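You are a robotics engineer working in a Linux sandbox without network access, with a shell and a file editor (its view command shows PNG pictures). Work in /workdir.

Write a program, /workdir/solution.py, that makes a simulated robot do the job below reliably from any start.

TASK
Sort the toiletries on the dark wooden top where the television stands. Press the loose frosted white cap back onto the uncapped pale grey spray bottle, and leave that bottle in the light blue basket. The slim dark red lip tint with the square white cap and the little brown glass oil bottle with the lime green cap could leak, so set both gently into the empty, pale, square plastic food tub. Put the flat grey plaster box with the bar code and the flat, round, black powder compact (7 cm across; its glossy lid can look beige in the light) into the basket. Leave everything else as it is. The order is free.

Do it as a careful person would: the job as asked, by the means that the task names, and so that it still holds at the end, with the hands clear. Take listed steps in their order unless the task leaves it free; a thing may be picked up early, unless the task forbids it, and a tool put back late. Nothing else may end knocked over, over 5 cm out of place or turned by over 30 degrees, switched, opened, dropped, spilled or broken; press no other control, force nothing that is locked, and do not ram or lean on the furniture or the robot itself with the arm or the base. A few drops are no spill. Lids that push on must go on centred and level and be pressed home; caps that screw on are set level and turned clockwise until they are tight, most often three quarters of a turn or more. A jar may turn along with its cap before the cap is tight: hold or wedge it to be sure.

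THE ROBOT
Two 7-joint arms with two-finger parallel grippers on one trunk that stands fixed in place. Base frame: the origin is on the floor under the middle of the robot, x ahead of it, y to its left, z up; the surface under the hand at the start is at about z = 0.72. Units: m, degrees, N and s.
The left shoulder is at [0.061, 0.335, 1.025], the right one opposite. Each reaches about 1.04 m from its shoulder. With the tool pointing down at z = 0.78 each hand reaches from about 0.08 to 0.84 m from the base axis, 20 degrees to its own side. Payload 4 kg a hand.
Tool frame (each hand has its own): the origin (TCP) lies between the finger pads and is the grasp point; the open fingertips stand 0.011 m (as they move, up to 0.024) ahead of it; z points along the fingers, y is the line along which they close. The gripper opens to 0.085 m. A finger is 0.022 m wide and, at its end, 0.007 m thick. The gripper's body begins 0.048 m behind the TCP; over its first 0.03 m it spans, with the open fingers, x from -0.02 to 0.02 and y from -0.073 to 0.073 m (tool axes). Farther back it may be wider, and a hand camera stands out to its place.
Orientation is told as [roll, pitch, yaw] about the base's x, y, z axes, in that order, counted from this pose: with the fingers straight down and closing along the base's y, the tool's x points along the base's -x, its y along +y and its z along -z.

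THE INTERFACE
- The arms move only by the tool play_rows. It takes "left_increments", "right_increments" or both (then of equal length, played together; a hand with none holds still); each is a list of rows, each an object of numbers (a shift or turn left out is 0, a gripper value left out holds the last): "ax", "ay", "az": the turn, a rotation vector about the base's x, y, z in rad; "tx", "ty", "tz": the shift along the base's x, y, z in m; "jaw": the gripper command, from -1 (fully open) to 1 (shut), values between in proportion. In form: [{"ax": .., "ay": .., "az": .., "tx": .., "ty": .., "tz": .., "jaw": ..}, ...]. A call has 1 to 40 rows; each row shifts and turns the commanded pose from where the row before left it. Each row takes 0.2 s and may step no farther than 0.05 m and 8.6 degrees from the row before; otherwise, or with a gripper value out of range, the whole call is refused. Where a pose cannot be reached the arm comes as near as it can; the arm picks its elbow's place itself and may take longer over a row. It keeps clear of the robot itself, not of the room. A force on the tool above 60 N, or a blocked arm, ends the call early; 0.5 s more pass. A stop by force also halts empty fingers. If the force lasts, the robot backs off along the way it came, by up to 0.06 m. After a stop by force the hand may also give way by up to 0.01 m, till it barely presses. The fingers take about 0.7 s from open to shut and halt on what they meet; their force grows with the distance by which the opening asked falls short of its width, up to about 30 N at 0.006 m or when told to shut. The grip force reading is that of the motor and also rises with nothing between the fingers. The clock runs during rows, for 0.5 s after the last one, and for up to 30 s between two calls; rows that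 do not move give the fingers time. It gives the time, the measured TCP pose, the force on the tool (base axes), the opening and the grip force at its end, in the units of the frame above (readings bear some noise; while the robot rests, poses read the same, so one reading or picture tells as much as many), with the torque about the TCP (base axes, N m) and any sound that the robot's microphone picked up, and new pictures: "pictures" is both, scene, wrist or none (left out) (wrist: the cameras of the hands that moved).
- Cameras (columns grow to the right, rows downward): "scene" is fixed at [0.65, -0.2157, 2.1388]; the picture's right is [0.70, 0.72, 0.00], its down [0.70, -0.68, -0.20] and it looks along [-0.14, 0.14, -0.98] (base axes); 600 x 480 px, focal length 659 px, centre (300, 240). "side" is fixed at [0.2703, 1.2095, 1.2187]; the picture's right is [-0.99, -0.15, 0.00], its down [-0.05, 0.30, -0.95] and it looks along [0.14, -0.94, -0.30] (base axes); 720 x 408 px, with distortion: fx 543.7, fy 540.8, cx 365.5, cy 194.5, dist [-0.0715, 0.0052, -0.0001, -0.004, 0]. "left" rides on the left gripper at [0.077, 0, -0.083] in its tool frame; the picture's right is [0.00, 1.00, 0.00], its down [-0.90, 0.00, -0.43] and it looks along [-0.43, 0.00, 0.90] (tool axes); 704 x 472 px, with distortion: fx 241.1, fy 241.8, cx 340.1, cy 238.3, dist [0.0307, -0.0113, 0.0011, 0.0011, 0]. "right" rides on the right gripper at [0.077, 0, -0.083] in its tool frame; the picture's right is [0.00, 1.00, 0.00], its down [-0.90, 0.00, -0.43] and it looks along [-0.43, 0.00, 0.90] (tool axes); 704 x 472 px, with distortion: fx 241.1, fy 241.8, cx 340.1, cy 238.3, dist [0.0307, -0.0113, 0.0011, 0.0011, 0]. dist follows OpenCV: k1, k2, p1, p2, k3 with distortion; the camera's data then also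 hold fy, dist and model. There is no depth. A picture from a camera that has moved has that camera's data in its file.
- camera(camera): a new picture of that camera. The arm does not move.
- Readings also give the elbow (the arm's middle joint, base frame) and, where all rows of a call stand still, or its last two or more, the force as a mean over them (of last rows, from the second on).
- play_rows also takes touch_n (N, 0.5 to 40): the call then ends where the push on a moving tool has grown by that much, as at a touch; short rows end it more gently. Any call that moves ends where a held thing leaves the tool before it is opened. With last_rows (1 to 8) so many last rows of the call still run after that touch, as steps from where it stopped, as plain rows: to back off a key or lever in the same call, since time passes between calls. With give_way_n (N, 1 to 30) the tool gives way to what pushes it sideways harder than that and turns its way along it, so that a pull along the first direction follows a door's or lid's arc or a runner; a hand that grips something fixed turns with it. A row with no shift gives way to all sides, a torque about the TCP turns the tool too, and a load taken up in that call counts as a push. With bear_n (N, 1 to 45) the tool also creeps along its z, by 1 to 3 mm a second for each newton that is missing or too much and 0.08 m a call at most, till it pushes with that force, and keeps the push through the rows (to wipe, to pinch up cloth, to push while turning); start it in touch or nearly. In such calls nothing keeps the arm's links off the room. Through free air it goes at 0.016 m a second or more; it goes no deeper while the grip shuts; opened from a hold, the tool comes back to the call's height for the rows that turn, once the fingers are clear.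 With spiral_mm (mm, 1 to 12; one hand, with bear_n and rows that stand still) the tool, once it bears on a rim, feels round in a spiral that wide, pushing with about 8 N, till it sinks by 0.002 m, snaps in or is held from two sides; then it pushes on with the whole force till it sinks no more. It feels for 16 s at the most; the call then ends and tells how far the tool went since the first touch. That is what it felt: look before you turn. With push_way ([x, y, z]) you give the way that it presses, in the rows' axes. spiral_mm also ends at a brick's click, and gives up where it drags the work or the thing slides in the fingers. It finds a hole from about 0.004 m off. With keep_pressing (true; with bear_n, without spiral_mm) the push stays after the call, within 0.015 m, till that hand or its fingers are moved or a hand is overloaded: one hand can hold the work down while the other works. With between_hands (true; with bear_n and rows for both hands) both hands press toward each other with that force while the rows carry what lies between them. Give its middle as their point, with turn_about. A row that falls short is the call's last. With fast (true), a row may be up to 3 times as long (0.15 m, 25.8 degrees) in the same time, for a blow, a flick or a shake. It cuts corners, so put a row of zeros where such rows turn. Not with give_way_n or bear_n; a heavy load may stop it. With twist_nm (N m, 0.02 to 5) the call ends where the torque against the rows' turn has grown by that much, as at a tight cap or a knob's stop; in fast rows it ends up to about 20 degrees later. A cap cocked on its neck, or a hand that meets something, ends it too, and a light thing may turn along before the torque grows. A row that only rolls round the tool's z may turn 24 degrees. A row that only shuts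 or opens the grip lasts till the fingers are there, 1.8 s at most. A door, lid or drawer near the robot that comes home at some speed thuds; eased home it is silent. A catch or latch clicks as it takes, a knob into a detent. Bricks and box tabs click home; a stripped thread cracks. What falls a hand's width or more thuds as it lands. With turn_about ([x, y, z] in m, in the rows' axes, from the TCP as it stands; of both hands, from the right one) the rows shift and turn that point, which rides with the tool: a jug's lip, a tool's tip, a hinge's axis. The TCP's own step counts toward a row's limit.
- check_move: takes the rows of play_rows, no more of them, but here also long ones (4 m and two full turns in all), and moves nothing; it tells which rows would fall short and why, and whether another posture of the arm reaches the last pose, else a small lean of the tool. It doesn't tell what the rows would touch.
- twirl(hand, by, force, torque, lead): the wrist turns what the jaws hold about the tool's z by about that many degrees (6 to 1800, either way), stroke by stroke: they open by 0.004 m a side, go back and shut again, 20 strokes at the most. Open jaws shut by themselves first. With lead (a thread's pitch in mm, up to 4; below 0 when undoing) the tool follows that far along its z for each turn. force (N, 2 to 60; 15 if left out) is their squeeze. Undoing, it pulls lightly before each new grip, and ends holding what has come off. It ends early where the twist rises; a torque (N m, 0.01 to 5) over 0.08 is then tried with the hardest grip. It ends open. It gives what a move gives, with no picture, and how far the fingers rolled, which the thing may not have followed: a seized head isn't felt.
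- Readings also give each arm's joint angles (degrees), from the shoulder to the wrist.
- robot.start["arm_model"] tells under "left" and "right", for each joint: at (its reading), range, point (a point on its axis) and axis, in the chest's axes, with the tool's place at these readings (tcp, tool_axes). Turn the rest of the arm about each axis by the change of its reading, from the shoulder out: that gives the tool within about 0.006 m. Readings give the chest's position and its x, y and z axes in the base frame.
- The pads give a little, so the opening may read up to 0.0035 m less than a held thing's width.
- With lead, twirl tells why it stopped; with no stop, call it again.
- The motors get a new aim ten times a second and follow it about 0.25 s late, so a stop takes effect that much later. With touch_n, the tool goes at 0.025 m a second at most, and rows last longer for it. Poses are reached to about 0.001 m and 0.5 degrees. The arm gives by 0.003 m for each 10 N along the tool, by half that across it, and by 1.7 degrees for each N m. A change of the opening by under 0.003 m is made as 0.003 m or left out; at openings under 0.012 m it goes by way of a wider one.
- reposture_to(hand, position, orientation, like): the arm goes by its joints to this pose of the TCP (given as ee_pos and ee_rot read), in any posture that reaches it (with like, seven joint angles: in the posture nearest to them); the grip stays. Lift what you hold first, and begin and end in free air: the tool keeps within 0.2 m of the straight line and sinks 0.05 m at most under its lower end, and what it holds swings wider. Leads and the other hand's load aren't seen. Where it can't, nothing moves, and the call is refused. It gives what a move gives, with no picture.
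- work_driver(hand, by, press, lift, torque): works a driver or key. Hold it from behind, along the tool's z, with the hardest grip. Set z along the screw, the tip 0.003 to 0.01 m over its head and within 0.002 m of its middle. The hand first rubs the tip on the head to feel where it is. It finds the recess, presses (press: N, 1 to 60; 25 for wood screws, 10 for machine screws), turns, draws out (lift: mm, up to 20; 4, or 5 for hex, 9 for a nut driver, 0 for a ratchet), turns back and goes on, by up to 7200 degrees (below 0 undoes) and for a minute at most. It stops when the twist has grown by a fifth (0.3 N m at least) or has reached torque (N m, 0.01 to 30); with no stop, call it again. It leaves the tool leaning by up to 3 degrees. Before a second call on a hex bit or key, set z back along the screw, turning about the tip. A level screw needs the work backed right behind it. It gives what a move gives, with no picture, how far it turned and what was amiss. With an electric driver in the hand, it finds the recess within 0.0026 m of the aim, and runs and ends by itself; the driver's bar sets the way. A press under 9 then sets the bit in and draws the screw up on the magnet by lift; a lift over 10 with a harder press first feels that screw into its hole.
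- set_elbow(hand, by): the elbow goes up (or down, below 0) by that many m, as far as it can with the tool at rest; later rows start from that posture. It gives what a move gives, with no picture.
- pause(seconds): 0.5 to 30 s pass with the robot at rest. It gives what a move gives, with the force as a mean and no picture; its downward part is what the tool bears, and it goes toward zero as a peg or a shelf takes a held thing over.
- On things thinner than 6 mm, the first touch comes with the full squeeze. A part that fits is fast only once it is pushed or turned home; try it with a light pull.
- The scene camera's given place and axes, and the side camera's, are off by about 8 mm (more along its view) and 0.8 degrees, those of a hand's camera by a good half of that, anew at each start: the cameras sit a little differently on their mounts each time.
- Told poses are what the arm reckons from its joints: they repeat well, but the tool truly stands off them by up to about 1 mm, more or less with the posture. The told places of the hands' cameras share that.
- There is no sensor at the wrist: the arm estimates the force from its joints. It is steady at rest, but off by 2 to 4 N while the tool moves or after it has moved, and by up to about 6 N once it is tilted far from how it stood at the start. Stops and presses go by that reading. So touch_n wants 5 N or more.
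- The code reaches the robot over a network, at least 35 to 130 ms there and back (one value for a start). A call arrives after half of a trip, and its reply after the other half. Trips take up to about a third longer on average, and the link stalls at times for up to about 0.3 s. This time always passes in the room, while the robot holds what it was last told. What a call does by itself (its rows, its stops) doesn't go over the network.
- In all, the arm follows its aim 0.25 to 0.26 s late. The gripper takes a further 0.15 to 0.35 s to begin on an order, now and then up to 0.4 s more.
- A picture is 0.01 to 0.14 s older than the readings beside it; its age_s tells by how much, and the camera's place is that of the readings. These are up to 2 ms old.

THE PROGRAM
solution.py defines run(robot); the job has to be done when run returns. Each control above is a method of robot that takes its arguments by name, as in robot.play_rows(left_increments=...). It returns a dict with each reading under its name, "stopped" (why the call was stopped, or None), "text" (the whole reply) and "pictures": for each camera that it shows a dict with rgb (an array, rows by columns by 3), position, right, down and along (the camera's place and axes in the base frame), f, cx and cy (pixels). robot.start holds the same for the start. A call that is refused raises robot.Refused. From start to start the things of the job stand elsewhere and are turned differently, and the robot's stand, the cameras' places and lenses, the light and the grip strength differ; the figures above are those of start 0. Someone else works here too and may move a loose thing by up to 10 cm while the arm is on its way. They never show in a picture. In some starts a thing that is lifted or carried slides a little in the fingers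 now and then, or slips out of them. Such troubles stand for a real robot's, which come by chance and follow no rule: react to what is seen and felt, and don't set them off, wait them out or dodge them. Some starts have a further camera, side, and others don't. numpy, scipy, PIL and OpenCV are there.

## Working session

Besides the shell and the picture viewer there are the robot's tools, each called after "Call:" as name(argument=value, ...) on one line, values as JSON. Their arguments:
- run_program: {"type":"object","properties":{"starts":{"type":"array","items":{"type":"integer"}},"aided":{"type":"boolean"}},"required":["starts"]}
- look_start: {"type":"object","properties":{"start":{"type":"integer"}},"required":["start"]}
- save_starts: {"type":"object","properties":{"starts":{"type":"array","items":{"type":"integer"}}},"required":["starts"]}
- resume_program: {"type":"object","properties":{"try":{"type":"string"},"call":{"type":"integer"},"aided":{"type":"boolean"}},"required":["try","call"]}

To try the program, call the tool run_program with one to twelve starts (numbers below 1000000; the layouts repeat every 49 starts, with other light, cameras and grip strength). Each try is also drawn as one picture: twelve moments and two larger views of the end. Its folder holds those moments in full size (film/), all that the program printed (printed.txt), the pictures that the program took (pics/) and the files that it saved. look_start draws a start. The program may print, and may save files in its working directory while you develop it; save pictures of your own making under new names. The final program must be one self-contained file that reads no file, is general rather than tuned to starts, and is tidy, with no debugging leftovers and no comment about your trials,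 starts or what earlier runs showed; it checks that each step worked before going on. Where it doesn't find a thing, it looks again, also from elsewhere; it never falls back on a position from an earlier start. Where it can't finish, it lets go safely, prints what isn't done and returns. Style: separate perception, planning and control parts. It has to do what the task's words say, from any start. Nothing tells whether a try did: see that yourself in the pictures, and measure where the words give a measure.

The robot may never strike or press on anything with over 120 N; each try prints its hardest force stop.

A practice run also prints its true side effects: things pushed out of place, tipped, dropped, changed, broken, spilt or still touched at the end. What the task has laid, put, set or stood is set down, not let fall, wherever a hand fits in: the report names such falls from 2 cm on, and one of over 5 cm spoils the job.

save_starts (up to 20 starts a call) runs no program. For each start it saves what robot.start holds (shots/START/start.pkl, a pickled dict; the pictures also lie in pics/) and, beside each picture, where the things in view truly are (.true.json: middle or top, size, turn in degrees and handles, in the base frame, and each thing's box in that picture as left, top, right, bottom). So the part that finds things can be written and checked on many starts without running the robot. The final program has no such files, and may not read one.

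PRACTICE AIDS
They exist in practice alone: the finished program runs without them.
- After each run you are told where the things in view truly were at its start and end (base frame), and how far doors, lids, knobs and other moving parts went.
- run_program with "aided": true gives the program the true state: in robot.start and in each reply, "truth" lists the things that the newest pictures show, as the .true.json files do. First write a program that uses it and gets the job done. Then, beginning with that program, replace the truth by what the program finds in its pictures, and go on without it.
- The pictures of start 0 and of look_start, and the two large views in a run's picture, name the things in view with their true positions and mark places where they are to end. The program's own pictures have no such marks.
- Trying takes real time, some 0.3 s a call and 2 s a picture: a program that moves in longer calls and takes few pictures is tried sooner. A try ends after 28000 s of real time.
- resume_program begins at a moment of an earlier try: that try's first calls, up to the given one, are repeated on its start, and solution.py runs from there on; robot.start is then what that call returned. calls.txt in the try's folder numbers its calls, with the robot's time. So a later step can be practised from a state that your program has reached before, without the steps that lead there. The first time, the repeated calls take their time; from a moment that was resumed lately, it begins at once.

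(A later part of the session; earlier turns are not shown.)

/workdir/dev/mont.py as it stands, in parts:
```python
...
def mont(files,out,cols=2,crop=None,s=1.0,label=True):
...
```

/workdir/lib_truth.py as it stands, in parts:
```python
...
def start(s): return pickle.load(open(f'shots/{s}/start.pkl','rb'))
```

Call:
run_program(starts=[81003,81007,81011,81015,81019,81023,81027,81031,81035,81039,81043,81047])

```text
start 81003: the program ran to its end; ended at 305 s after 283 calls; force stops 0; side effects: none; picture: runs/053_start81003/film.png
truly, at the start (base frame, m): face mist bottle middle [0.553, -0.056, 0.779], turned -15.0 degrees; lip tint middle [0.639, 0.098, 0.757], turned -110.0 degrees; food box middle [0.861, 0.323, 0.745], turned -116.0 degrees; hair oil bottle middle [0.834, 0.113, 0.755], turned -135.0 degrees; powder compact middle [0.743, 0.137, 0.725], turned 78.0 degrees; plastic basket middle [0.596, 0.016, 0.774], turned -148.0 degrees; plaster box middle [0.361, -0.165, 0.729], turned -85.0 degrees; face mist bottle button middle [0.553, -0.056, 0.848], slid to -0.0 (shut 0.0, open 0.005); television middle [0.645, -0.241, 0.925], turned -135.0 degrees; body scrub tube middle [0.536, -0.012, 0.782], turned 144.0 degrees; lip tint cap middle [0.639, 0.098, 0.803], turned -110.0 degrees; day cream tube middle [0.533, 0.029, 0.78], turned 116.0 degrees; face wash tube middle [0.56, 0.048, 0.782], turned 95.0 degrees; face mist bottle cap middle [0.516, -0.148, 0.738], turned -135.0 degrees; pill box lid middle [0.407, -0.16, 0.732], turned to -0.0 degrees (shut 0.0, open 105.0); baby shoe middle [0.61, -0.001, 0.774]
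truly, at the end (base frame, m): face mist bottle middle [0.553, -0.056, 0.779], turned -15.0 degrees; lip tint middle [0.853, 0.341, 0.757], turned -180.0 degrees; food box middle [0.861, 0.323, 0.745], turned -116.0 degrees; hair oil bottle middle [0.868, 0.305, 0.758], turned -108.0 degrees; powder compact middle [0.639, 0.001, 0.802], turned 15.0 degrees; plastic basket middle [0.596, 0.016, 0.774], turned -148.0 degrees; plaster box middle [0.65, -0.011, 0.82], turned 33.0 degrees; face mist bottle button middle [0.553, -0.056, 0.848], slid to -0.0 (shut 0.0, open 0.005); face mist bottle cap middle [0.553, -0.056, 0.843], turned -89.0 degrees; pill box lid middle [0.407, -0.16, 0.732], turned to -0.0 degrees (shut 0.0, open 105.0); pill box middle [0.407, -0.16, 0.724], turned -157.0 degrees; paper slip middle [0.453, -0.122, 0.72], its own corners [[0.463, -0.072, 0.72], [0.405, -0.138, 0.72], [0.443, -0.171, 0.72], [0.5, -0.105, 0.72]], 100% lying open; body scrub tube middle [0.536, -0.012, 0.782], turned 144.0 degrees; television middle [0.645, -0.241, 0.925], turned -135.0 degrees; day cream tube middle [0.533, 0.029, 0.78], turned 116.0 degrees; battery pack middle [0.401, -0.248, 0.728], turned -131.0 degrees
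truly, parts that move: face mist bottle button slides from 0 (shut) to 5 (open) mm: -0 at the start, -0 to -0 on the way, -0 at the end; pill box lid turns from 0 (shut) to 105 (open) degrees: -0 at the start, -0 to -0 on the way, -0 at the end; powder compact lid turns from 0 (shut) to 110 (open) degrees: -0 at the start, -0 to -0 on the way, -0 at the end; television power button slides from 0 (shut) to 2 (open) mm: -0 at the start, -0 to -0 on the way, -0 at the end; floss box lid turns from 0 (shut) to 105 (open) degrees: -0 at the start, -0 to -0 on the way, -0 at the end; earbud case lid turns from 0 (shut) to 105 (open) degrees: -0 at the start, -0 to -0 on the way, -0 at the end
The bottle is capped and all four things are in their containers.

start 81007: the program ran to its end; ended at 297 s after 296 calls; force stops 0; side effects: none; picture: runs/053_start81007/film.png
truly, at the start (base frame, m): face mist bottle middle [0.517, -0.021, 0.779], turned -15.0 degrees; lip tint middle [0.604, 0.133, 0.757], turned -110.0 degrees; food box middle [0.878, 0.424, 0.745], turned 63.0 degrees; hair oil bottle middle [0.799, 0.149, 0.755], turned -135.0 degrees; powder compact middle [0.834, 0.284, 0.725], turned 116.0 degrees; plastic basket middle [0.561, 0.051, 0.774], turned -148.0 degrees; plaster box middle [0.326, -0.13, 0.729], turned -85.0 degrees; face mist bottle button middle [0.517, -0.021, 0.848], slid to -0.0 (shut 0.0, open 0.005); television middle [0.609, -0.206, 0.925], turned -135.0 degrees; body scrub tube middle [0.5, 0.023, 0.782], turned 144.0 degrees; day cream tube middle [0.497, 0.065, 0.78], turned 116.0 degrees; pill box lid middle [0.371, -0.125, 0.732], turned to -0.0 degrees (shut 0.0, open 105.0); face wash tube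 middle [0.525, 0.083, 0.782], turned 95.0 degrees; face mist bottle cap middle [0.481, -0.113, 0.738], turned -135.0 degrees; paper slip middle [0.417, -0.086, 0.72], its own corners [[0.427, -0.037, 0.72], [0.369, -0.103, 0.72], [0.407, -0.136, 0.72], [0.465, -0.069, 0.72]], 100% lying open; pill box middle [0.372, -0.125, 0.724], turned -157.0 degrees
truly, at the end (base frame, m): face mist bottle middle [0.518, -0.021, 0.779], turned -15.0 degrees; lip tint middle [0.885, 0.407, 0.757], turned -160.0 degrees; food box middle [0.878, 0.424, 0.745], turned 63.0 degrees; hair oil bottle middle [0.871, 0.442, 0.758], turned -99.0 degrees; powder compact middle [0.613, 0.037, 0.8], turned 73.0 degrees; plastic basket middle [0.561, 0.052, 0.774], turned -148.0 degrees; plaster box middle [0.62, 0.029, 0.82], turned 35.0 degrees; face mist bottle button middle [0.518, -0.021, 0.848], slid to -0.0 (shut 0.0, open 0.005); face mist bottle cap middle [0.518, -0.021, 0.843], turned -109.0 degrees; pill box lid middle [0.371, -0.125, 0.732], turned to -0.0 degrees (shut 0.0, open 105.0); pill box middle [0.372, -0.125, 0.724], turned -157.0 degrees; body scrub tube middle [0.5, 0.023, 0.782], turned 144.0 degrees; paper slip middle [0.417, -0.086, 0.72], its own corners [[0.427, -0.037, 0.72], [0.369, -0.103, 0.72], [0.407, -0.136, 0.72], [0.465, -0.069, 0.72]], 100% lying open; day cream tube middle [0.497, 0.065, 0.78], turned 116.0 degrees; battery pack middle [0.365, -0.212, 0.728], turned -131.0 degrees; television middle [0.609, -0.206, 0.925], turned -135.0 degrees
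truly, parts that move: face mist bottle button slides from 0 (shut) to 5 (open) mm: -0 at the start, -0 to -0 on the way, -0 at the end; pill box lid turns from 0 (shut) to 105 (open) degrees: -0 at the start, -0 to -0 on the way, -0 at the end; television power button slides from 0 (shut) to 2 (open) mm: -0 at the start, -0 to -0 on the way, -0 at the end; powder compact lid turns from 0 (shut) to 110 (open) degrees: -0 at the start, -0 to -0 on the way, -0 at the end; floss box lid turns from 0 (shut) to 105 (open) degrees: -0 at the start, -0 to -0 on the way, -0 at the end; earbud case lid turns from 0 (shut) to 105 (open) degrees: -0 at the start, -0 to -0 on the way, -0 at the end
The bottle is capped and all four things are in their containers.

start 81011: the program ran to its end; ended at 299 s after 288 calls; force stops 0; side effects: none; picture: runs/053_start81011/film.png
truly, at the start (base frame, m): face mist bottle middle [0.517, -0.091, 0.779], turned -15.0 degrees; lip tint middle [0.604, 0.062, 0.757], turned -110.0 degrees; food box middle [0.835, 0.25, 0.745], turned 19.0 degrees; hair oil bottle middle [0.799, 0.078, 0.755], turned -135.0 degrees; powder compact middle [0.916, 0.152, 0.725], turned 22.0 degrees; plastic basket middle [0.561, -0.019, 0.774], turned -148.0 degrees; plaster box middle [0.326, -0.201, 0.729], turned -85.0 degrees; face mist bottle button middle [0.517, -0.091, 0.848], slid to -0.0 (shut 0.0, open 0.005); television middle [0.609, -0.277, 0.925], turned -135.0 degrees; body scrub tube middle [0.5, -0.048, 0.782], turned 144.0 degrees; day cream tube middle [0.497, -0.006, 0.78], turned 116.0 degrees; face mist bottle cap middle [0.481, -0.184, 0.738], turned -135.0 degrees; face wash tube middle [0.525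, 0.012, 0.782], turned 95.0 degrees; baby shoe middle [0.574, -0.036, 0.774]; pill box lid middle [0.371, -0.196, 0.732], turned to -0.0 degrees (shut 0.0, open 105.0); paper slip middle [0.417, -0.157, 0.72], its own corners [[0.427, -0.107, 0.72], [0.369, -0.174, 0.72], [0.407, -0.206, 0.72], [0.465, -0.14, 0.72]], 100% lying open
truly, at the end (base frame, m): face mist bottle middle [0.518, -0.092, 0.779], turned -15.0 degrees; lip tint middle [0.826, 0.233, 0.757], turned -150.0 degrees; food box middle [0.835, 0.25, 0.745], turned 19.0 degrees; hair oil bottle middle [0.843, 0.266, 0.758], turned -47.0 degrees; powder compact middle [0.611, -0.032, 0.801], turned 61.0 degrees; plastic basket middle [0.561, -0.019, 0.774], turned -148.0 degrees; plaster box middle [0.603, -0.054, 0.82], turned 32.0 degrees; face mist bottle button middle [0.518, -0.092, 0.848], slid to -0.0 (shut 0.0, open 0.005); face mist bottle cap middle [0.518, -0.092, 0.843], turned -129.0 degrees; body scrub tube middle [0.5, -0.048, 0.782], turned 144.0 degrees; day cream tube middle [0.497, -0.006, 0.78], turned 116.0 degrees; pill box lid middle [0.371, -0.196, 0.732], turned to -0.0 degrees (shut 0.0, open 105.0); pill box middle [0.372, -0.196, 0.724], turned -157.0 degrees; paper slip middle [0.417, -0.157, 0.72], its own corners [[0.427, -0.107, 0.72], [0.369, -0.174, 0.72], [0.407, -0.206, 0.72], [0.465, -0.14, 0.72]], 100% lying open; television middle [0.609, -0.277, 0.925], turned -135.0 degrees; face wash tube middle [0.525, 0.012, 0.782], turned 95.0 degrees
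truly, parts that move: face mist bottle button slides from 0 (shut) to 5 (open) mm: -0 at the start, -0 to -0 on the way, -0 at the end; pill box lid turns from 0 (shut) to 105 (open) degrees: -0 at the start, -0 to -0 on the way, -0 at the end; television power button slides from 0 (shut) to 2 (open) mm: -0 at the start, -0 to -0 on the way, -0 at the end; powder compact lid turns from 0 (shut) to 110 (open) degrees: -0 at the start, -0 to -0 on the way, -0 at the end; floss box lid turns from 0 (shut) to 105 (open) degrees: -0 at the start, -0 to -0 on the way, -0 at the end; earbud case lid turns from 0 (shut) to 105 (open) degrees: -0 at the start, -0 to -0 on the way, -0 at the end
The bottle is capped and all four things are in their containers.

start 81015: the program ran to its end; ended at 293 s after 283 calls; force stops 0; side effects: none; picture: runs/053_start81015/film.png
truly, at the start (base frame, m): face mist bottle middle [0.553, -0.056, 0.779], turned -15.0 degrees; lip tint middle [0.639, 0.098, 0.757], turned -110.0 degrees; food box middle [0.904, 0.372, 0.745], turned -61.0 degrees; hair oil bottle middle [0.834, 0.113, 0.755], turned -135.0 degrees; powder compact middle [0.75, 0.131, 0.725], turned -36.0 degrees; plastic basket middle [0.596, 0.016, 0.774], turned -148.0 degrees; plaster box middle [0.361, -0.165, 0.729], turned -85.0 degrees; television middle [0.645, -0.241, 0.925], turned -135.0 degrees; face mist bottle button middle [0.553, -0.056, 0.848], slid to -0.0 (shut 0.0, open 0.005); body scrub tube middle [0.536, -0.012, 0.782], turned 144.0 degrees; face mist bottle cap middle [0.516, -0.148, 0.738], turned -135.0 degrees; pill box lid middle [0.407, -0.16, 0.732], turned to -0.0 degrees (shut 0.0, open 105.0); pill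 box middle [0.407, -0.161, 0.724], turned -157.0 degrees; floss box lid middle [0.496, -0.236, 0.733], turned to -0.0 degrees (shut 0.0, open 105.0); paper slip middle [0.453, -0.122, 0.72], its own corners [[0.463, -0.072, 0.72], [0.405, -0.138, 0.72], [0.443, -0.171, 0.72], [0.5, -0.105, 0.72]], 100% lying open; eraser middle [0.462, -0.228, 0.724], turned -130.0 degrees
truly, at the end (base frame, m): face mist bottle middle [0.553, -0.056, 0.779], turned -15.0 degrees; lip tint middle [0.923, 0.367, 0.757], turned 180.0 degrees; food box middle [0.904, 0.372, 0.745], turned -61.0 degrees; hair oil bottle middle [0.885, 0.377, 0.758], turned -37.0 degrees; powder compact middle [0.644, -0.002, 0.8], turned -96.0 degrees; plastic basket middle [0.596, 0.016, 0.774], turned -148.0 degrees; plaster box middle [0.651, -0.01, 0.82], turned 33.0 degrees; face mist bottle button middle [0.553, -0.056, 0.848], slid to -0.0 (shut 0.0, open 0.005); face mist bottle cap middle [0.553, -0.056, 0.843], turned -90.0 degrees; pill box lid middle [0.407, -0.16, 0.732], turned to -0.0 degrees (shut 0.0, open 105.0); pill box middle [0.407, -0.161, 0.724], turned -157.0 degrees; paper slip middle [0.453, -0.122, 0.72], its own corners [[0.463, -0.072, 0.72], [0.405, -0.138, 0.72], [0.443, -0.171, 0.72], [0.5, -0.105, 0.72]], 100% lying open; body scrub tube middle [0.536, -0.012, 0.782], turned 144.0 degrees; day cream tube middle [0.533, 0.029, 0.78], turned 116.0 degrees; television middle [0.645, -0.241, 0.925], turned -135.0 degrees; battery pack middle [0.401, -0.248, 0.728], turned -131.0 degrees
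truly, parts that move: face mist bottle button slides from 0 (shut) to 5 (open) mm: -0 at the start, -0 to -0 on the way, -0 at the end; pill box lid turns from 0 (shut) to 105 (open) degrees: -0 at the start, -0 to -0 on the way, -0 at the end; floss box lid turns from 0 (shut) to 105 (open) degrees: -0 at the start, -0 to -0 on the way, -0 at the end; powder compact lid turns from 0 (shut) to 110 (open) degrees: -0 at the start, -0 to -0 on the way, -0 at the end; television power button slides from 0 (shut) to 2 (open) mm: -0 at the start, -0 to -0 on the way, -0 at the end; earbud case lid turns from 0 (shut) to 105 (open) degrees: -0 at the start, -0 to -0 on the way, -0 at the end
The bottle is capped and all four things are in their containers.

start 81019: the program ran to its end; ended at 442 s after 430 calls; force stops 0; side effects: none; picture: runs/053_start81019/film.png
truly, at the start (base frame, m): face mist bottle middle [0.482, -0.056, 0.779], turned -15.0 degrees; lip tint middle [0.569, 0.098, 0.757], turned -110.0 degrees; food box middle [0.758, 0.286, 0.745], turned -172.0 degrees; hair oil bottle middle [0.764, 0.113, 0.755], turned -135.0 degrees; powder compact middle [0.892, 0.204, 0.725], turned 125.0 degrees; plastic basket middle [0.526, 0.016, 0.774], turned -148.0 degrees; plaster box middle [0.291, -0.165, 0.729], turned -85.0 degrees; television middle [0.574, -0.241, 0.925], turned -135.0 degrees; face mist bottle button middle [0.482, -0.056, 0.848], slid to -0.0 (shut 0.0, open 0.005); body scrub tube middle [0.465, -0.012, 0.782], turned 144.0 degrees; face mist bottle cap middle [0.446, -0.148, 0.738], turned -135.0 degrees; lip tint cap middle [0.569, 0.098, 0.803], turned -110.0 degrees; floss box lid middle [0.425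, -0.235, 0.733], turned to -0.0 degrees (shut 0.0, open 105.0); pill box lid middle [0.336, -0.16, 0.732], turned to -0.0 degrees (shut 0.0, open 105.0); day cream tube middle [0.462, 0.029, 0.78], turned 116.0 degrees; baby shoe middle [0.539, -0.001, 0.774]
truly, at the end (base frame, m): face mist bottle middle [0.483, -0.057, 0.779], turned -15.0 degrees; lip tint middle [0.769, 0.304, 0.757], turned -140.0 degrees; food box middle [0.758, 0.286, 0.745], turned -172.0 degrees; hair oil bottle middle [0.745, 0.273, 0.758], turned -140.0 degrees; powder compact middle [0.58, 0.002, 0.8], turned 152.0 degrees; plastic basket middle [0.526, 0.016, 0.774], turned -148.0 degrees; plaster box middle [0.588, -0.004, 0.82], turned 36.0 degrees; face mist bottle button middle [0.483, -0.057, 0.848], slid to -0.0 (shut 0.0, open 0.005); face mist bottle cap middle [0.483, -0.057, 0.843], turned -100.0 degrees; body scrub tube middle [0.465, -0.012, 0.782], turned 144.0 degrees; day cream tube middle [0.462, 0.029, 0.78], turned 116.0 degrees; pill box lid middle [0.336, -0.16, 0.732], turned to -0.0 degrees (shut 0.0, open 105.0); pill box middle [0.336, -0.161, 0.724], turned -157.0 degrees; paper slip middle [0.382, -0.122, 0.72], its own corners [[0.392, -0.072, 0.72], [0.334, -0.138, 0.72], [0.372, -0.171, 0.72], [0.43, -0.105, 0.72]], 100% lying open; face wash tube middle [0.49, 0.048, 0.782], turned 95.0 degrees; television middle [0.574, -0.241, 0.925], turned -135.0 degrees
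truly, parts that move: face mist bottle button slides from 0 (shut) to 5 (open) mm: -0 at the start, -0 to -0 on the way, -0 at the end; floss box lid turns from 0 (shut) to 105 (open) degrees: -0 at the start, -0 to -0 on the way, -0 at the end; pill box lid turns from 0 (shut) to 105 (open) degrees: -0 at the start, -0 to -0 on the way, -0 at the end; television power button slides from 0 (shut) to 2 (open) mm: -0 at the start, -0 to -0 on the way, -0 at the end; powder compact lid turns from 0 (shut) to 110 (open) degrees: -0 at the start, -0 to -0 on the way, -0 at the end
The bottle is capped and all four things are in their containers.

start 81023: the program ran to its end; ended at 375 s after 372 calls; force stops 0; side effects: none; picture: runs/053_start81023/film.png
truly, at the start (base frame, m): face mist bottle middle [0.517, -0.021, 0.779], turned -15.0 degrees; lip tint middle [0.604, 0.133, 0.757], turned -110.0 degrees; food box middle [0.889, 0.418, 0.745], turned 144.0 degrees; hair oil bottle middle [0.799, 0.149, 0.755], turned -135.0 degrees; powder compact middle [0.807, 0.284, 0.725], turned -142.0 degrees; plastic basket middle [0.561, 0.051, 0.774], turned -148.0 degrees; plaster box middle [0.326, -0.13, 0.729], turned -85.0 degrees; television middle [0.609, -0.206, 0.925], turned -135.0 degrees; face mist bottle button middle [0.517, -0.021, 0.848], slid to -0.0 (shut 0.0, open 0.005); lip tint cap middle [0.604, 0.133, 0.803], turned -110.0 degrees; face mist bottle cap middle [0.481, -0.113, 0.738], turned -135.0 degrees; body scrub tube middle [0.5, 0.023, 0.782], turned 144.0 degrees; floss box lid middle [0.461, -0.2, 0.733], turned to -0.0 degrees (shut 0.0, open 105.0); pill box lid middle [0.371, -0.125, 0.732], turned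 to -0.0 degrees (shut 0.0, open 105.0); eraser middle [0.427, -0.193, 0.724], turned -130.0 degrees; floss box middle [0.461, -0.2, 0.725], turned -148.0 degrees
truly, at the end (base frame, m): face mist bottle middle [0.518, -0.021, 0.779], turned -15.0 degrees; lip tint middle [0.907, 0.421, 0.757], turned -170.0 degrees; food box middle [0.889, 0.418, 0.745], turned 144.0 degrees; hair oil bottle middle [0.87, 0.414, 0.758], turned -80.0 degrees; powder compact middle [0.614, 0.037, 0.8], turned 176.0 degrees; plastic basket middle [0.561, 0.051, 0.774], turned -148.0 degrees; plaster box middle [0.62, 0.029, 0.82], turned 35.0 degrees; face mist bottle button middle [0.518, -0.021, 0.848], slid to -0.0 (shut 0.0, open 0.005); face mist bottle cap middle [0.518, -0.021, 0.843], turned -110.0 degrees; pill box lid middle [0.371, -0.125, 0.732], turned to -0.0 degrees (shut 0.0, open 105.0); pill box middle [0.372, -0.125, 0.724], turned -157.0 degrees; paper slip middle [0.417, -0.086, 0.72], its own corners [[0.427, -0.037, 0.72], [0.369, -0.103, 0.72], [0.407, -0.136, 0.72], [0.465, -0.069, 0.72]], 100% lying open; body scrub tube middle [0.5, 0.023, 0.782], turned 144.0 degrees; day cream tube middle [0.497, 0.065, 0.78], turned 116.0 degrees; battery pack middle [0.365, -0.212, 0.728], turned -131.0 degrees; television middle [0.609, -0.206, 0.925], turned -135.0 degrees
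truly, parts that move: face mist bottle button slides from 0 (shut) to 5 (open) mm: -0 at the start, -0 to -0 on the way, -0 at the end; floss box lid turns from 0 (shut) to 105 (open) degrees: -0 at the start, -0 to -0 on the way, -0 at the end; pill box lid turns from 0 (shut) to 105 (open) degrees: -0 at the start, -0 to -0 on the way, -0 at the end; powder compact lid turns from 0 (shut) to 110 (open) degrees: -0 at the start, -0 to -0 on the way, -0 at the end; television power button slides from 0 (shut) to 2 (open) mm: -0 at the start, -0 to -0 on the way, -0 at the end; earbud case lid turns from 0 (shut) to 105 (open) degrees: -0 at the start, -0 to -0 on the way, -0 at the end
The bottle is capped and all four things are in their containers.

start 81027: the program ran to its end; ended at 315 s after 307 calls; force stops 0; side effects: none; picture: runs/053_start81027/film.png
truly, at the start (base frame, m): face mist bottle middle [0.517, -0.091, 0.779], turned -15.0 degrees; lip tint middle [0.604, 0.062, 0.757], turned -110.0 degrees; food box middle [0.926, 0.325, 0.745], turned 38.0 degrees; hair oil bottle middle [0.799, 0.078, 0.755], turned -135.0 degrees; powder compact middle [0.754, 0.246, 0.725], turned -61.0 degrees; plastic basket middle [0.561, -0.019, 0.774], turned -148.0 degrees; plaster box middle [0.326, -0.201, 0.729], turned -85.0 degrees; television middle [0.609, -0.277, 0.925], turned -135.0 degrees; face mist bottle button middle [0.517, -0.091, 0.848], slid to -0.0 (shut 0.0, open 0.005); lip tint cap middle [0.604, 0.062, 0.803], turned -110.0 degrees; face wash tube middle [0.525, 0.012, 0.782], turned 95.0 degrees; day cream tube middle [0.497, -0.006, 0.78], turned 116.0 degrees; baby shoe middle [0.622, -0.002, 0.774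]; body scrub tube middle [0.5, -0.048, 0.782], turned 144.0 degrees; baby shoe middle [0.574, -0.036, 0.774]; day cream tube cap middle [0.497, -0.006, 0.732], turned 116.0 degrees
truly, at the end (base frame, m): face mist bottle middle [0.518, -0.091, 0.779], turned -15.0 degrees; lip tint middle [0.946, 0.322, 0.757], turned -170.0 degrees; food box middle [0.926, 0.325, 0.745], turned 38.0 degrees; hair oil bottle middle [0.908, 0.327, 0.758], turned -79.0 degrees; powder compact middle [0.604, -0.04, 0.8], turned -123.0 degrees; plastic basket middle [0.561, -0.019, 0.774], turned -148.0 degrees; plaster box middle [0.61, -0.05, 0.82], turned 32.0 degrees; face mist bottle button middle [0.518, -0.091, 0.848], slid to -0.0 (shut 0.0, open 0.005); face mist bottle cap middle [0.518, -0.091, 0.843], turned -138.0 degrees; body scrub tube middle [0.501, -0.048, 0.782], turned 144.0 degrees; day cream tube middle [0.497, -0.006, 0.78], turned 116.0 degrees; pill box lid middle [0.371, -0.196, 0.732], turned to -0.0 degrees (shut 0.0, open 105.0); pill box middle [0.372, -0.196, 0.724], turned -157.0 degrees; paper slip middle [0.417, -0.157, 0.72], its own corners [[0.427, -0.107, 0.72], [0.369, -0.174, 0.72], [0.407, -0.206, 0.72], [0.465, -0.14, 0.72]], 100% lying open; television middle [0.609, -0.277, 0.925], turned -135.0 degrees; face wash tube middle [0.525, 0.013, 0.782], turned 95.0 degrees
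truly, parts that move: face mist bottle button slides from 0 (shut) to 5 (open) mm: -0 at the start, -0 to -0 on the way, -0 at the end; pill box lid turns from 0 (shut) to 105 (open) degrees: -0 at the start, -0 to -0 on the way, -0 at the end; powder compact lid turns from 0 (shut) to 110 (open) degrees: -0 at the start, -0 to -0 on the way, -0 at the end; television power button slides from 0 (shut) to 2 (open) mm: -0 at the start, -0 to -0 on the way, -0 at the end; floss box lid turns from 0 (shut) to 105 (open) degrees: -0 at the start, -0 to -0 on the way, -0 at the end; earbud case lid turns from 0 (shut) to 105 (open) degrees: -0 at the start, -0 to -0 on the way, -0 at the end
The bottle is capped and all four things are in their containers.

start 81031: the program ran to its end; ended at 375 s after 356 calls; force stops 0; side effects: none; picture: runs/053_start81031/film.png
truly, at the start (base frame, m): face mist bottle middle [0.623, -0.056, 0.779], turned -15.0 degrees; lip tint middle [0.71, 0.098, 0.757], turned -110.0 degrees; food box middle [0.94, 0.249, 0.745], turned -75.0 degrees; hair oil bottle middle [0.905, 0.113, 0.755], turned -135.0 degrees; powder compact middle [0.799, 0.214, 0.725], turned 16.0 degrees; plastic basket middle [0.667, 0.016, 0.774], turned -148.0 degrees; plaster box middle [0.432, -0.165, 0.729], turned -85.0 degrees; face mist bottle button middle [0.623, -0.056, 0.848], slid to -0.0 (shut 0.0, open 0.005); television middle [0.715, -0.241, 0.925], turned -135.0 degrees; pill box lid middle [0.477, -0.16, 0.732], turned to -0.0 degrees (shut 0.0, open 105.0); body scrub tube middle [0.607, -0.012, 0.782], turned 144.0 degrees; pill box middle [0.478, -0.161, 0.724], turned -157.0 degrees; face mist bottle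 cap middle [0.587, -0.148, 0.738], turned -135.0 degrees; paper slip middle [0.523, -0.122, 0.72], its own corners [[0.533, -0.072, 0.72], [0.476, -0.138, 0.72], [0.513, -0.171, 0.72], [0.571, -0.105, 0.72]], 100% lying open; day cream tube middle [0.603, 0.029, 0.78], turned 116.0 degrees; battery pack middle [0.471, -0.248, 0.728], turned -131.0 degrees
truly, at the end (base frame, m): face mist bottle middle [0.624, -0.056, 0.779], turned -15.0 degrees; lip tint middle [0.961, 0.238, 0.757], turned -101.0 degrees; food box middle [0.94, 0.249, 0.745], turned -75.0 degrees; hair oil bottle middle [0.924, 0.259, 0.758], turned -70.0 degrees; powder compact middle [0.718, 0.0, 0.8], turned -23.0 degrees; plastic basket middle [0.667, 0.016, 0.774], turned -148.0 degrees; plaster box middle [0.724, -0.009, 0.82], turned -146.0 degrees; battery pack middle [0.471, -0.248, 0.728], turned -131.0 degrees; coat button middle [0.445, -0.333, 0.722], turned -135.0 degrees; day cream tube middle [0.604, 0.029, 0.78], turned 116.0 degrees; pill box lid middle [0.477, -0.16, 0.732], turned to -0.0 degrees (shut 0.0, open 105.0); finger ring middle [0.471, -0.319, 0.723], turned -135.0 degrees; earbud case lid middle [0.455, -0.39, 0.738], turned to -0.0 degrees (shut 0.0, open 105.0); pill box middle [0.478, -0.161, 0.724], turned -157.0 degrees; balm jar lid middle [0.502, -0.358, 0.744], turned -135.0 degrees; hair pin middle [0.496, -0.291, 0.723], turned -139.0 degrees
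truly, parts that move: face mist bottle button slides from 0 (shut) to 5 (open) mm: -0 at the start, -0 to -0 on the way, -0 at the end; pill box lid turns from 0 (shut) to 105 (open) degrees: -0 at the start, -0 to -0 on the way, -0 at the end; earbud case lid turns from 0 (shut) to 105 (open) degrees: -0 at the start, -0 to -0 on the way, -0 at the end; powder compact lid turns from 0 (shut) to 110 (open) degrees: -0 at the start, -0 to -0 on the way, -0 at the end; television power button slides from 0 (shut) to 2 (open) mm: -0 at the start, -0 to -0 on the way, -0 at the end; floss box lid turns from 0 (shut) to 105 (open) degrees: -0 at the start, -0 to -0 on the way, -0 at the end
The bottle is capped and all four things are in their containers.

start 81035: the program ran to its end; ended at 316 s after 296 calls; force stops 0; side effects: none; picture: runs/053_start81035/film.png
truly, at the start (base frame, m): face mist bottle middle [0.588, -0.091, 0.779], turned -15.0 degrees; lip tint middle [0.675, 0.062, 0.757], turned -110.0 degrees; food box middle [0.935, 0.231, 0.745], turned -166.0 degrees; hair oil bottle middle [0.87, 0.078, 0.755], turned -135.0 degrees; powder compact middle [0.756, 0.144, 0.725], turned -35.0 degrees; plastic basket middle [0.632, -0.019, 0.774], turned -148.0 degrees; plaster box middle [0.397, -0.201, 0.729], turned -85.0 degrees; television middle [0.68, -0.277, 0.925], turned -135.0 degrees; face mist bottle button middle [0.588, -0.091, 0.848], slid to -0.0 (shut 0.0, open 0.005); lip tint cap middle [0.675, 0.062, 0.803], turned -110.0 degrees; face wash tube middle [0.596, 0.012, 0.782], turned 95.0 degrees; day cream tube middle [0.568, -0.006, 0.78], turned 116.0 degrees; body scrub tube middle [0.571, -0.048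, 0.782], turned 144.0 degrees; pill box lid middle [0.442, -0.196, 0.732], turned to -0.0 degrees (shut 0.0, open 105.0); pill box middle [0.442, -0.196, 0.724], turned -157.0 degrees; face mist bottle cap middle [0.552, -0.184, 0.738], turned -135.0 degrees
truly, at the end (base frame, m): face mist bottle middle [0.588, -0.091, 0.779], turned -15.0 degrees; lip tint middle [0.919, 0.242, 0.757], turned 170.0 degrees; food box middle [0.935, 0.231, 0.745], turned -166.0 degrees; hair oil bottle middle [0.951, 0.223, 0.758], turned -79.0 degrees; powder compact middle [0.693, -0.029, 0.798], turned -26.0 degrees; plastic basket middle [0.632, -0.019, 0.774], turned -148.0 degrees; plaster box middle [0.694, -0.039, 0.818], turned 36.0 degrees; face mist bottle button middle [0.588, -0.091, 0.848], slid to -0.0 (shut 0.0, open 0.005); face mist bottle cap middle [0.588, -0.091, 0.843], turned 31.0 degrees; pill box lid middle [0.442, -0.196, 0.732], turned to -0.0 degrees (shut 0.0, open 105.0); pill box middle [0.442, -0.196, 0.724], turned -157.0 degrees; paper slip middle [0.488, -0.157, 0.72], its own corners [[0.498, -0.107, 0.72], [0.44, -0.174, 0.72], [0.478, -0.206, 0.72], [0.536, -0.14, 0.72]], 100% lying open; body scrub tube middle [0.571, -0.048, 0.782], turned 144.0 degrees; television middle [0.68, -0.277, 0.925], turned -135.0 degrees; battery pack middle [0.436, -0.283, 0.728], turned -131.0 degrees; eraser middle [0.498, -0.264, 0.724], turned -130.0 degrees
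truly, parts that move: face mist bottle button slides from 0 (shut) to 5 (open) mm: -0 at the start, -0 to -0 on the way, -0 at the end; pill box lid turns from 0 (shut) to 105 (open) degrees: -0 at the start, -0 to -0 on the way, -0 at the end; powder compact lid turns from 0 (shut) to 110 (open) degrees: -0 at the start, -0 to -0 on the way, -0 at the end; television power button slides from 0 (shut) to 2 (open) mm: -0 at the start, -0 to -0 on the way, -0 at the end; floss box lid turns from 0 (shut) to 105 (open) degrees: -0 at the start, -0 to -0 on the way, -0 at the end; earbud case lid turns from 0 (shut) to 105 (open) degrees: -0 at the start, -0 to -0 on the way, -0 at the end
The bottle is capped and all four things are in their containers.

start 81039: the program ran to its end; ended at 282 s after 290 calls; force stops 0; side effects: none; picture: runs/053_start81039/film.png
truly, at the start (base frame, m): face mist bottle middle [0.517, -0.091, 0.779], turned -15.0 degrees; lip tint middle [0.604, 0.062, 0.757], turned -110.0 degrees; food box middle [0.855, 0.326, 0.745], turned -88.0 degrees; hair oil bottle middle [0.799, 0.078, 0.755], turned -135.0 degrees; powder compact middle [0.904, 0.155, 0.725], turned -3.0 degrees; plastic basket middle [0.561, -0.019, 0.774], turned -148.0 degrees; plaster box middle [0.326, -0.201, 0.729], turned -85.0 degrees; television middle [0.609, -0.277, 0.925], turned -135.0 degrees; face mist bottle button middle [0.517, -0.091, 0.848], slid to -0.0 (shut 0.0, open 0.005); lip tint cap middle [0.604, 0.062, 0.803], turned -110.0 degrees; face wash tube middle [0.525, 0.012, 0.782], turned 95.0 degrees; day cream tube middle [0.497, -0.006, 0.78], turned 116.0 degrees; baby shoe middle [0.622, -0.002, 0.774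]; body scrub tube middle [0.5, -0.048, 0.782], turned 144.0 degrees; baby shoe middle [0.574, -0.036, 0.774]; day cream tube cap middle [0.497, -0.006, 0.732], turned 116.0 degrees
truly, at the end (base frame, m): face mist bottle middle [0.517, -0.092, 0.779], turned -15.0 degrees; lip tint middle [0.868, 0.341, 0.757], turned -161.0 degrees; food box middle [0.855, 0.326, 0.745], turned -88.0 degrees; hair oil bottle middle [0.843, 0.313, 0.758], turned -120.0 degrees; powder compact middle [0.611, -0.03, 0.802], turned 20.0 degrees; plastic basket middle [0.561, -0.019, 0.774], turned -148.0 degrees; plaster box middle [0.612, -0.048, 0.82], turned 32.0 degrees; face mist bottle button middle [0.517, -0.092, 0.848], slid to -0.0 (shut 0.0, open 0.005); face mist bottle cap middle [0.517, -0.092, 0.843], turned -129.0 degrees; body scrub tube middle [0.5, -0.048, 0.782], turned 144.0 degrees; day cream tube middle [0.497, -0.006, 0.78], turned 116.0 degrees; pill box lid middle [0.371, -0.196, 0.732], turned to -0.0 degrees (shut 0.0, open 105.0); pill box middle [0.372, -0.196, 0.724], turned -157.0 degrees; paper slip middle [0.417, -0.157, 0.72], its own corners [[0.427, -0.107, 0.72], [0.369, -0.174, 0.72], [0.407, -0.206, 0.72], [0.465, -0.14, 0.72]], 100% lying open; television middle [0.609, -0.277, 0.925], turned -135.0 degrees; face wash tube middle [0.525, 0.012, 0.782], turned 95.0 degrees
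truly, parts that move: face mist bottle button slides from 0 (shut) to 5 (open) mm: -0 at the start, -0 to -0 on the way, -0 at the end; pill box lid turns from 0 (shut) to 105 (open) degrees: -0 at the start, -0 to -0 on the way, -0 at the end; television power button slides from 0 (shut) to 2 (open) mm: -0 at the start, -0 to -0 on the way, -0 at the end; powder compact lid turns from 0 (shut) to 110 (open) degrees: -0 at the start, -0 to -0 on the way, -0 at the end; floss box lid turns from 0 (shut) to 105 (open) degrees: -0 at the start, -0 to -0 on the way, -0 at the end; earbud case lid turns from 0 (shut) to 105 (open) degrees: -0 at the start, -0 to -0 on the way, -0 at the end
The bottle is capped and all four things are in their containers.

start 81043: the program ran to its end; ended at 323 s after 295 calls; force stops 0; side effects: none; picture: runs/053_start81043/film.png
truly, at the start (base frame, m): face mist bottle middle [0.58, -0.199, 0.779], turned 30.0 degrees; lip tint middle [0.533, -0.029, 0.757], turned -65.0 degrees; food box middle [0.622, 0.41, 0.745], turned 125.0 degrees; hair oil bottle middle [0.66, 0.12, 0.755], turned -90.0 degrees; powder compact middle [0.573, 0.151, 0.725], turned 143.0 degrees; plastic basket middle [0.56, -0.117, 0.774], turned -103.0 degrees; plaster box middle [0.522, -0.412, 0.729], turned -40.0 degrees; face mist bottle button middle [0.58, -0.199, 0.848], slid to -0.0 (shut 0.0, open 0.005); day cream tube middle [0.506, -0.153, 0.78], turned 161.0 degrees; body scrub tube middle [0.538, -0.18, 0.782], turned -171.0 degrees; face wash tube middle [0.512, -0.12, 0.782], turned 140.0 degrees; lip tint cap middle [0.533, -0.029, 0.803], turned -65.0 degrees; baby shoe middle [0.582, -0.12, 0.774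]; television middle [0.776, -0.265, 0.925], turned -90.0 degrees; body scrub tube cap middle [0.538, -0.18, 0.732], turned -171.0 degrees; baby shoe middle [0.591, -0.062, 0.774]
truly, at the end (base frame, m): face mist bottle middle [0.581, -0.199, 0.779], turned 30.0 degrees; lip tint middle [0.619, 0.391, 0.757], turned -70.0 degrees; food box middle [0.622, 0.41, 0.745], turned 125.0 degrees; hair oil bottle middle [0.624, 0.428, 0.758], turned 110.0 degrees; powder compact middle [0.604, -0.088, 0.802], turned 62.0 degrees; plastic basket middle [0.56, -0.117, 0.774], turned -103.0 degrees; plaster box middle [0.614, -0.116, 0.819], turned -103.0 degrees; face mist bottle button middle [0.581, -0.199, 0.848], slid to -0.0 (shut 0.0, open 0.005); face mist bottle cap middle [0.581, -0.199, 0.843], turned -80.0 degrees; day cream tube middle [0.506, -0.153, 0.78], turned 161.0 degrees; body scrub tube middle [0.538, -0.18, 0.782], turned -171.0 degrees; face wash tube middle [0.512, -0.12, 0.782], turned 140.0 degrees; lip tint cap middle [0.619, 0.391, 0.803], turned -70.0 degrees; lid middle [0.624, 0.428, 0.79], turned 110.0 degrees; powder compact lid middle [0.608, -0.089, 0.811], turned to -0.0 degrees (shut 0.0, open 110.0); baby shoe middle [0.581, -0.119, 0.774]
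truly, parts that move: face mist bottle button slides from 0 (shut) to 5 (open) mm: -0 at the start, -0 to -0 on the way, -0 at the end; pill box lid turns from 0 (shut) to 105 (open) degrees: -0 at the start, -0 to -0 on the way, -0 at the end; powder compact lid turns from 0 (shut) to 110 (open) degrees: -0 at the start, -0 to -0 on the way, -0 at the end; television power button slides from 0 (shut) to 2 (open) mm: -0 at the start, -0 to -0 on the way, -0 at the end; floss box lid turns from 0 (shut) to 105 (open) degrees: -0 at the start, -0 to -0 on the way, -0 at the end; earbud case lid turns from 0 (shut) to 105 (open) degrees: -0 at the start, -0 to -0 on the way, -0 at the end
The bottle is capped and all four things are in their containers.

start 81047: the program ran to its end; ended at 335 s after 305 calls; force stops 0; side effects: none; picture: runs/053_start81047/film.png
truly, at the start (base frame, m): face mist bottle middle [0.48, -0.199, 0.779], turned 30.0 degrees; lip tint middle [0.433, -0.029, 0.757], turned -65.0 degrees; food box middle [0.558, 0.427, 0.745], turned -118.0 degrees; hair oil bottle middle [0.56, 0.12, 0.755], turned -90.0 degrees; powder compact middle [0.577, 0.243, 0.725], turned -29.0 degrees; plastic basket middle [0.46, -0.117, 0.774], turned -103.0 degrees; plaster box middle [0.422, -0.412, 0.729], turned -40.0 degrees; face mist bottle button middle [0.48, -0.199, 0.848], slid to -0.0 (shut 0.0, open 0.005); lid middle [0.56, 0.12, 0.787], turned -90.0 degrees; lip tint cap middle [0.433, -0.029, 0.803], turned -65.0 degrees; television middle [0.676, -0.265, 0.925], turned -90.0 degrees; body scrub tube middle [0.438, -0.18, 0.782], turned -171.0 degrees; day cream tube middle [0.406, -0.153, 0.78], turned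 161.0 degrees; face wash tube middle [0.412, -0.12, 0.782], turned 140.0 degrees; cotton pad box middle [0.593, 0.001, 0.775], turned -90.0 degrees; baby shoe middle [0.491, -0.062, 0.774]
truly, at the end (base frame, m): face mist bottle middle [0.481, -0.199, 0.779], turned 30.0 degrees; lip tint middle [0.578, 0.433, 0.757], turned 59.0 degrees; food box middle [0.558, 0.427, 0.745], turned -118.0 degrees; hair oil bottle middle [0.54, 0.421, 0.758], turned -138.0 degrees; powder compact middle [0.504, -0.093, 0.802], turned 52.0 degrees; plastic basket middle [0.46, -0.117, 0.774], turned -103.0 degrees; plaster box middle [0.508, -0.104, 0.824], turned 59.0 degrees; face mist bottle button middle [0.481, -0.199, 0.848], slid to -0.0 (shut 0.0, open 0.005); face mist bottle cap middle [0.481, -0.199, 0.843], turned -90.0 degrees; day cream tube middle [0.406, -0.153, 0.78], turned 161.0 degrees; body scrub tube middle [0.438, -0.18, 0.782], turned -171.0 degrees; face wash tube middle [0.412, -0.12, 0.782], turned 140.0 degrees; powder compact lid middle [0.508, -0.094, 0.811], turned to -0.0 degrees (shut 0.0, open 110.0); baby shoe middle [0.481, -0.119, 0.774]; day cream tube cap middle [0.406, -0.153, 0.732], turned 161.0 degrees; body scrub tube cap middle [0.438, -0.18, 0.732], turned -171.0 degrees
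truly, parts that move: face mist bottle button slides from 0 (shut) to 5 (open) mm: -0 at the start, -0 to -0 on the way, -0 at the end; pill box lid turns from 0 (shut) to 105 (open) degrees: -0 at the start, -0 to -0 on the way, -0 at the end; television power button slides from 0 (shut) to 2 (open) mm: -0 at the start, -0 to -0 on the way, -0 at the end; powder compact lid turns from 0 (shut) to 110 (open) degrees: -0 at the start, -0 to -0 on the way, -0 at the end; earbud case lid turns from 0 (shut) to 105 (open) degrees: -0 at the start, -0 to -0 on the way, -0 at the end; floss box lid turns from 0 (shut) to 105 (open) degrees: -0 at the start, -0 to -0 on the way, -0 at the end
The bottle is capped and all four things are in their containers.
```

```bash
cd /workdir; grep -c pause runs/053_start*/calls.txt | tr '\n' ' '; echo; grep -n pause runs/053_start*/calls.txt; for s in 81019 81023 81031; do echo $s; grep -v -E "check_move" runs/053_start$s/calls.txt | awk '{if ($2-p>8) printf "[gap %.0fs] ", $2-p; p=$2; if ($4=="camera") printf "c"; else if ($4=="play_rows") printf " %s",$1; else printf " <%s>",$4}' | cut -c1-1300; echo; done; python - <<'E'
from dev.mont import mont
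import glob
def last(s): return sorted(glob.glob('runs/053_start%d/film/*.png'%s))[-1]
import cv2
ims=[]
for s in (81031,81047):
    im=cv2.imread('runs/053_start%d/film.png'%s); ims.append(im[600:1000,:640])
mont(ims,'/tmp/m.png',2)
E
```

```text
runs/053_start81003/calls.txt:0 runs/053_start81007/calls.txt:0 runs/053_start81011/calls.txt:0 runs/053_start81015/calls.txt:0 runs/053_start81019/calls.txt:1 runs/053_start81023/calls.txt:1 runs/053_start81027/calls.txt:0 runs/053_start81031/calls.txt:0 runs/053_start81035/calls.txt:0 runs/053_start81039/calls.txt:0 runs/053_start81043/calls.txt:0 runs/053_start81047/calls.txt:0 
runs/053_start81019/calls.txt:233:233 241.8 s pause
runs/053_start81023/calls.txt:142:142 157.6 s pause
81019
 2 4 6c 9c 12c 15c 18c 21c 24c 27c 30c 33 35c 38c 41c 44c 47c 50c[gap 27s]  53 54 56c 59c 62c 64c 67 69 70 71c 74 76 77 78 80 82 84 85 87 89 90 92 94 95 96 97 98 99 101 102 103 104 105 106 107 108 109 110 111 113 115 116c 119c 121 122 123 124 126c 128c 131 133 134c 137 138 139 140 141 143 145 146 148 150 152c 155c 157 159c 161 162 163 165c 168c 170c 173 174 176 177 178 180c 183 185 187 189 191 192 194 196c 199c 202 203c 206c 209 211c 214c 217c 220c 222 224c 227c 229c 232 <pause> 234 236 238 239 241c 244c 247c 250c 253c 256c 259c 262c 265c 268 270c 273c 276c 279c 282c 285c 288c[gap 17s]  291 293c 295 297c 300c 302c 305 307 308 309 310 311c 314 316 318 319 321 331 333 334 336c 339c 342c 345c 348 <set_elbow>c 352c 355c 358c 361c 364 366c 369c 372c 375c 378c 381c[gap 13s]  384 385 387c 389 391c 394c 396c 399 401 402 403 404 405 406 407c 410 411 412 413 414 415 417 419 420 422 424c 427c 430

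81023
 2 4 6c 9c 12c 15c 18c 21c 24c 27c 30c 33c 36 38c 41c 44c 47c 50c 53c[gap 29s]  56 57 59c 61 62 64c 66 67 68 69 71c 73c 76 78 79 80 81c 84 86 88 90 92 93 94 95 97 99 100 102 104 105 106 107 108 109 110 112 113 114 115 116 117 118 119 120 121 122 124 126 127c 130c 132 134c 136c 139 141 <pause> 143 145 146 148c 151c 154c 157c 160c 163c 166c 169c 172c 175c 178 180c 183c 186c 189c 192c 195c 198c[gap 16s]  201 202 204c 206 208c 210 212c 214c 217 219 220c 223 224 225 226 228 230 231 233 235 237c 240c 243 244 246c 249c 252c 254c 257 258 260 261 262 263 264 266c 269 271 273 274 276 278 279 281 283 285c 288c 291 292c 295c 298c 300c 303 305 306 307 308c 311 312 314 316 317 319 321c 324c 327 328 330c 332 333 334 335 337c 340c 342c 345 347 348 349 350 351 352 353c 356 357 359 361 362 364 366c 369c 372

81031
 2 4c 7c 10c 13c 16c 19c 22c 25c 28c 31 33c 36c 39c 42c 45c 48c 51c 54c[gap 28s]  57 59c 62c 65c 68c 71 72 74c 76 78c 81c 83c 86 88 89 90 91 92 93 94 95 97c 100 102 104 106 108 109 110 111 112 113 115 117 118 120 122 123 124 125 126 127 128 130 131 132 133 134 135 136 137 138 139 141 143 144 146c 149c 151 152 153 155c 157c 160 162 163 164 165c 168 169 171 173 174 176 178 180c 183c 186 188 189c 191 192 194c 197c 199c 202 203 205 206 208 210 212 213 215 217 219c 222c 225c 228 229 231c 233 234 236c 239c 241c 244 246 247 249c 252 254 256 257 259 260 262 264 266c 269c 272 274 275c 277 279c 282c 284c 287 289 290 291 292c 295 296 297 298 300 302 303 305 307c 310c 313 314 316 <set_elbow>c 319 321c 324c 326c 329 331 332 333 334c 337 338 339 341 343 344 346 348c 351c 354 356
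```

View /tmp/m.png

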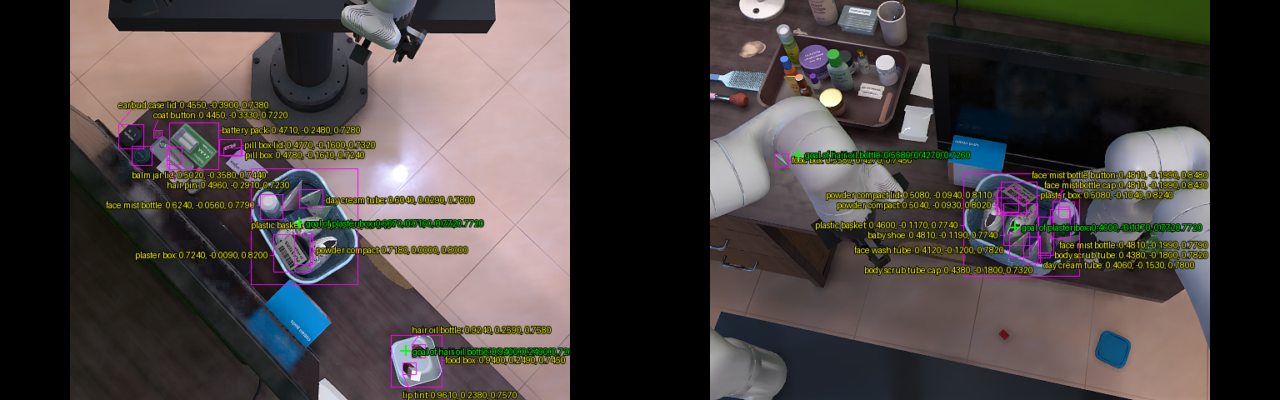

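```bash
cd /workdir; cat > solution.py <<'E'
def run(robot):
    print([l for l in robot.start['text'].splitlines() if l.startswith(('stopped', 'left_ee_pos', 'right_ee_pos', 'left_opening', 'right_opening')) or 'heard' in l])
    for camera in ('scene', 'left', 'right'):
        print(camera, [(x['name'], x['centre'], x.get('tilt')) for x in robot.camera(camera=camera).get('truth', [])
               if x['name'] in ('face mist bottle cap', 'hair oil bottle', 'lip tint', 'powder compact', 'plaster box')])
E
python - <<'E'
from dev.mont import mont
import glob,cv2
F=sorted(glob.glob('runs/053_start81019/film/*.png')); print(F)
E
sed -n 311,336p runs/053_start81019/calls.txt | tr '\n' ';'
```

```text
['runs/053_start81019/film/00_0s.png', 'runs/053_start81019/film/01_24s.png', 'runs/053_start81019/film/02_43s.png', 'runs/053_start81019/film/03_84s.png', 'runs/053_start81019/film/04_101s.png', 'runs/053_start81019/film/05_131s.png', 'runs/053_start81019/film/06_157s.png', 'runs/053_start81019/film/07_198s.png', 'runs/053_start81019/film/08_234s.png', 'runs/053_start81019/film/09_304s.png', 'runs/053_start81019/film/10_358s.png', 'runs/053_start81019/film/11_442s.png']
311 332.1 s play_rows;312 332.2 s camera;313 332.4 s check_move;314 333.2 s play_rows;315 333.4 s check_move;316 335.4 s play_rows;317 335.5 s check_move;318 339.5 s play_rows;319 340.7 s play_rows;320 340.8 s check_move;321 341.8 s play_rows;322 342.0 s check_move;323 342.1 s check_move;324 342.3 s check_move;325 342.4 s check_move;326 342.5 s check_move;327 342.7 s check_move;328 342.8 s check_move;329 342.9 s check_move;330 343.1 s check_move;331 345.6 s play_rows;332 345.8 s check_move;333 347.2 s play_rows;334 348.4 s play_rows;335 348.5 s check_move;336 350.7 s play_rows;
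```

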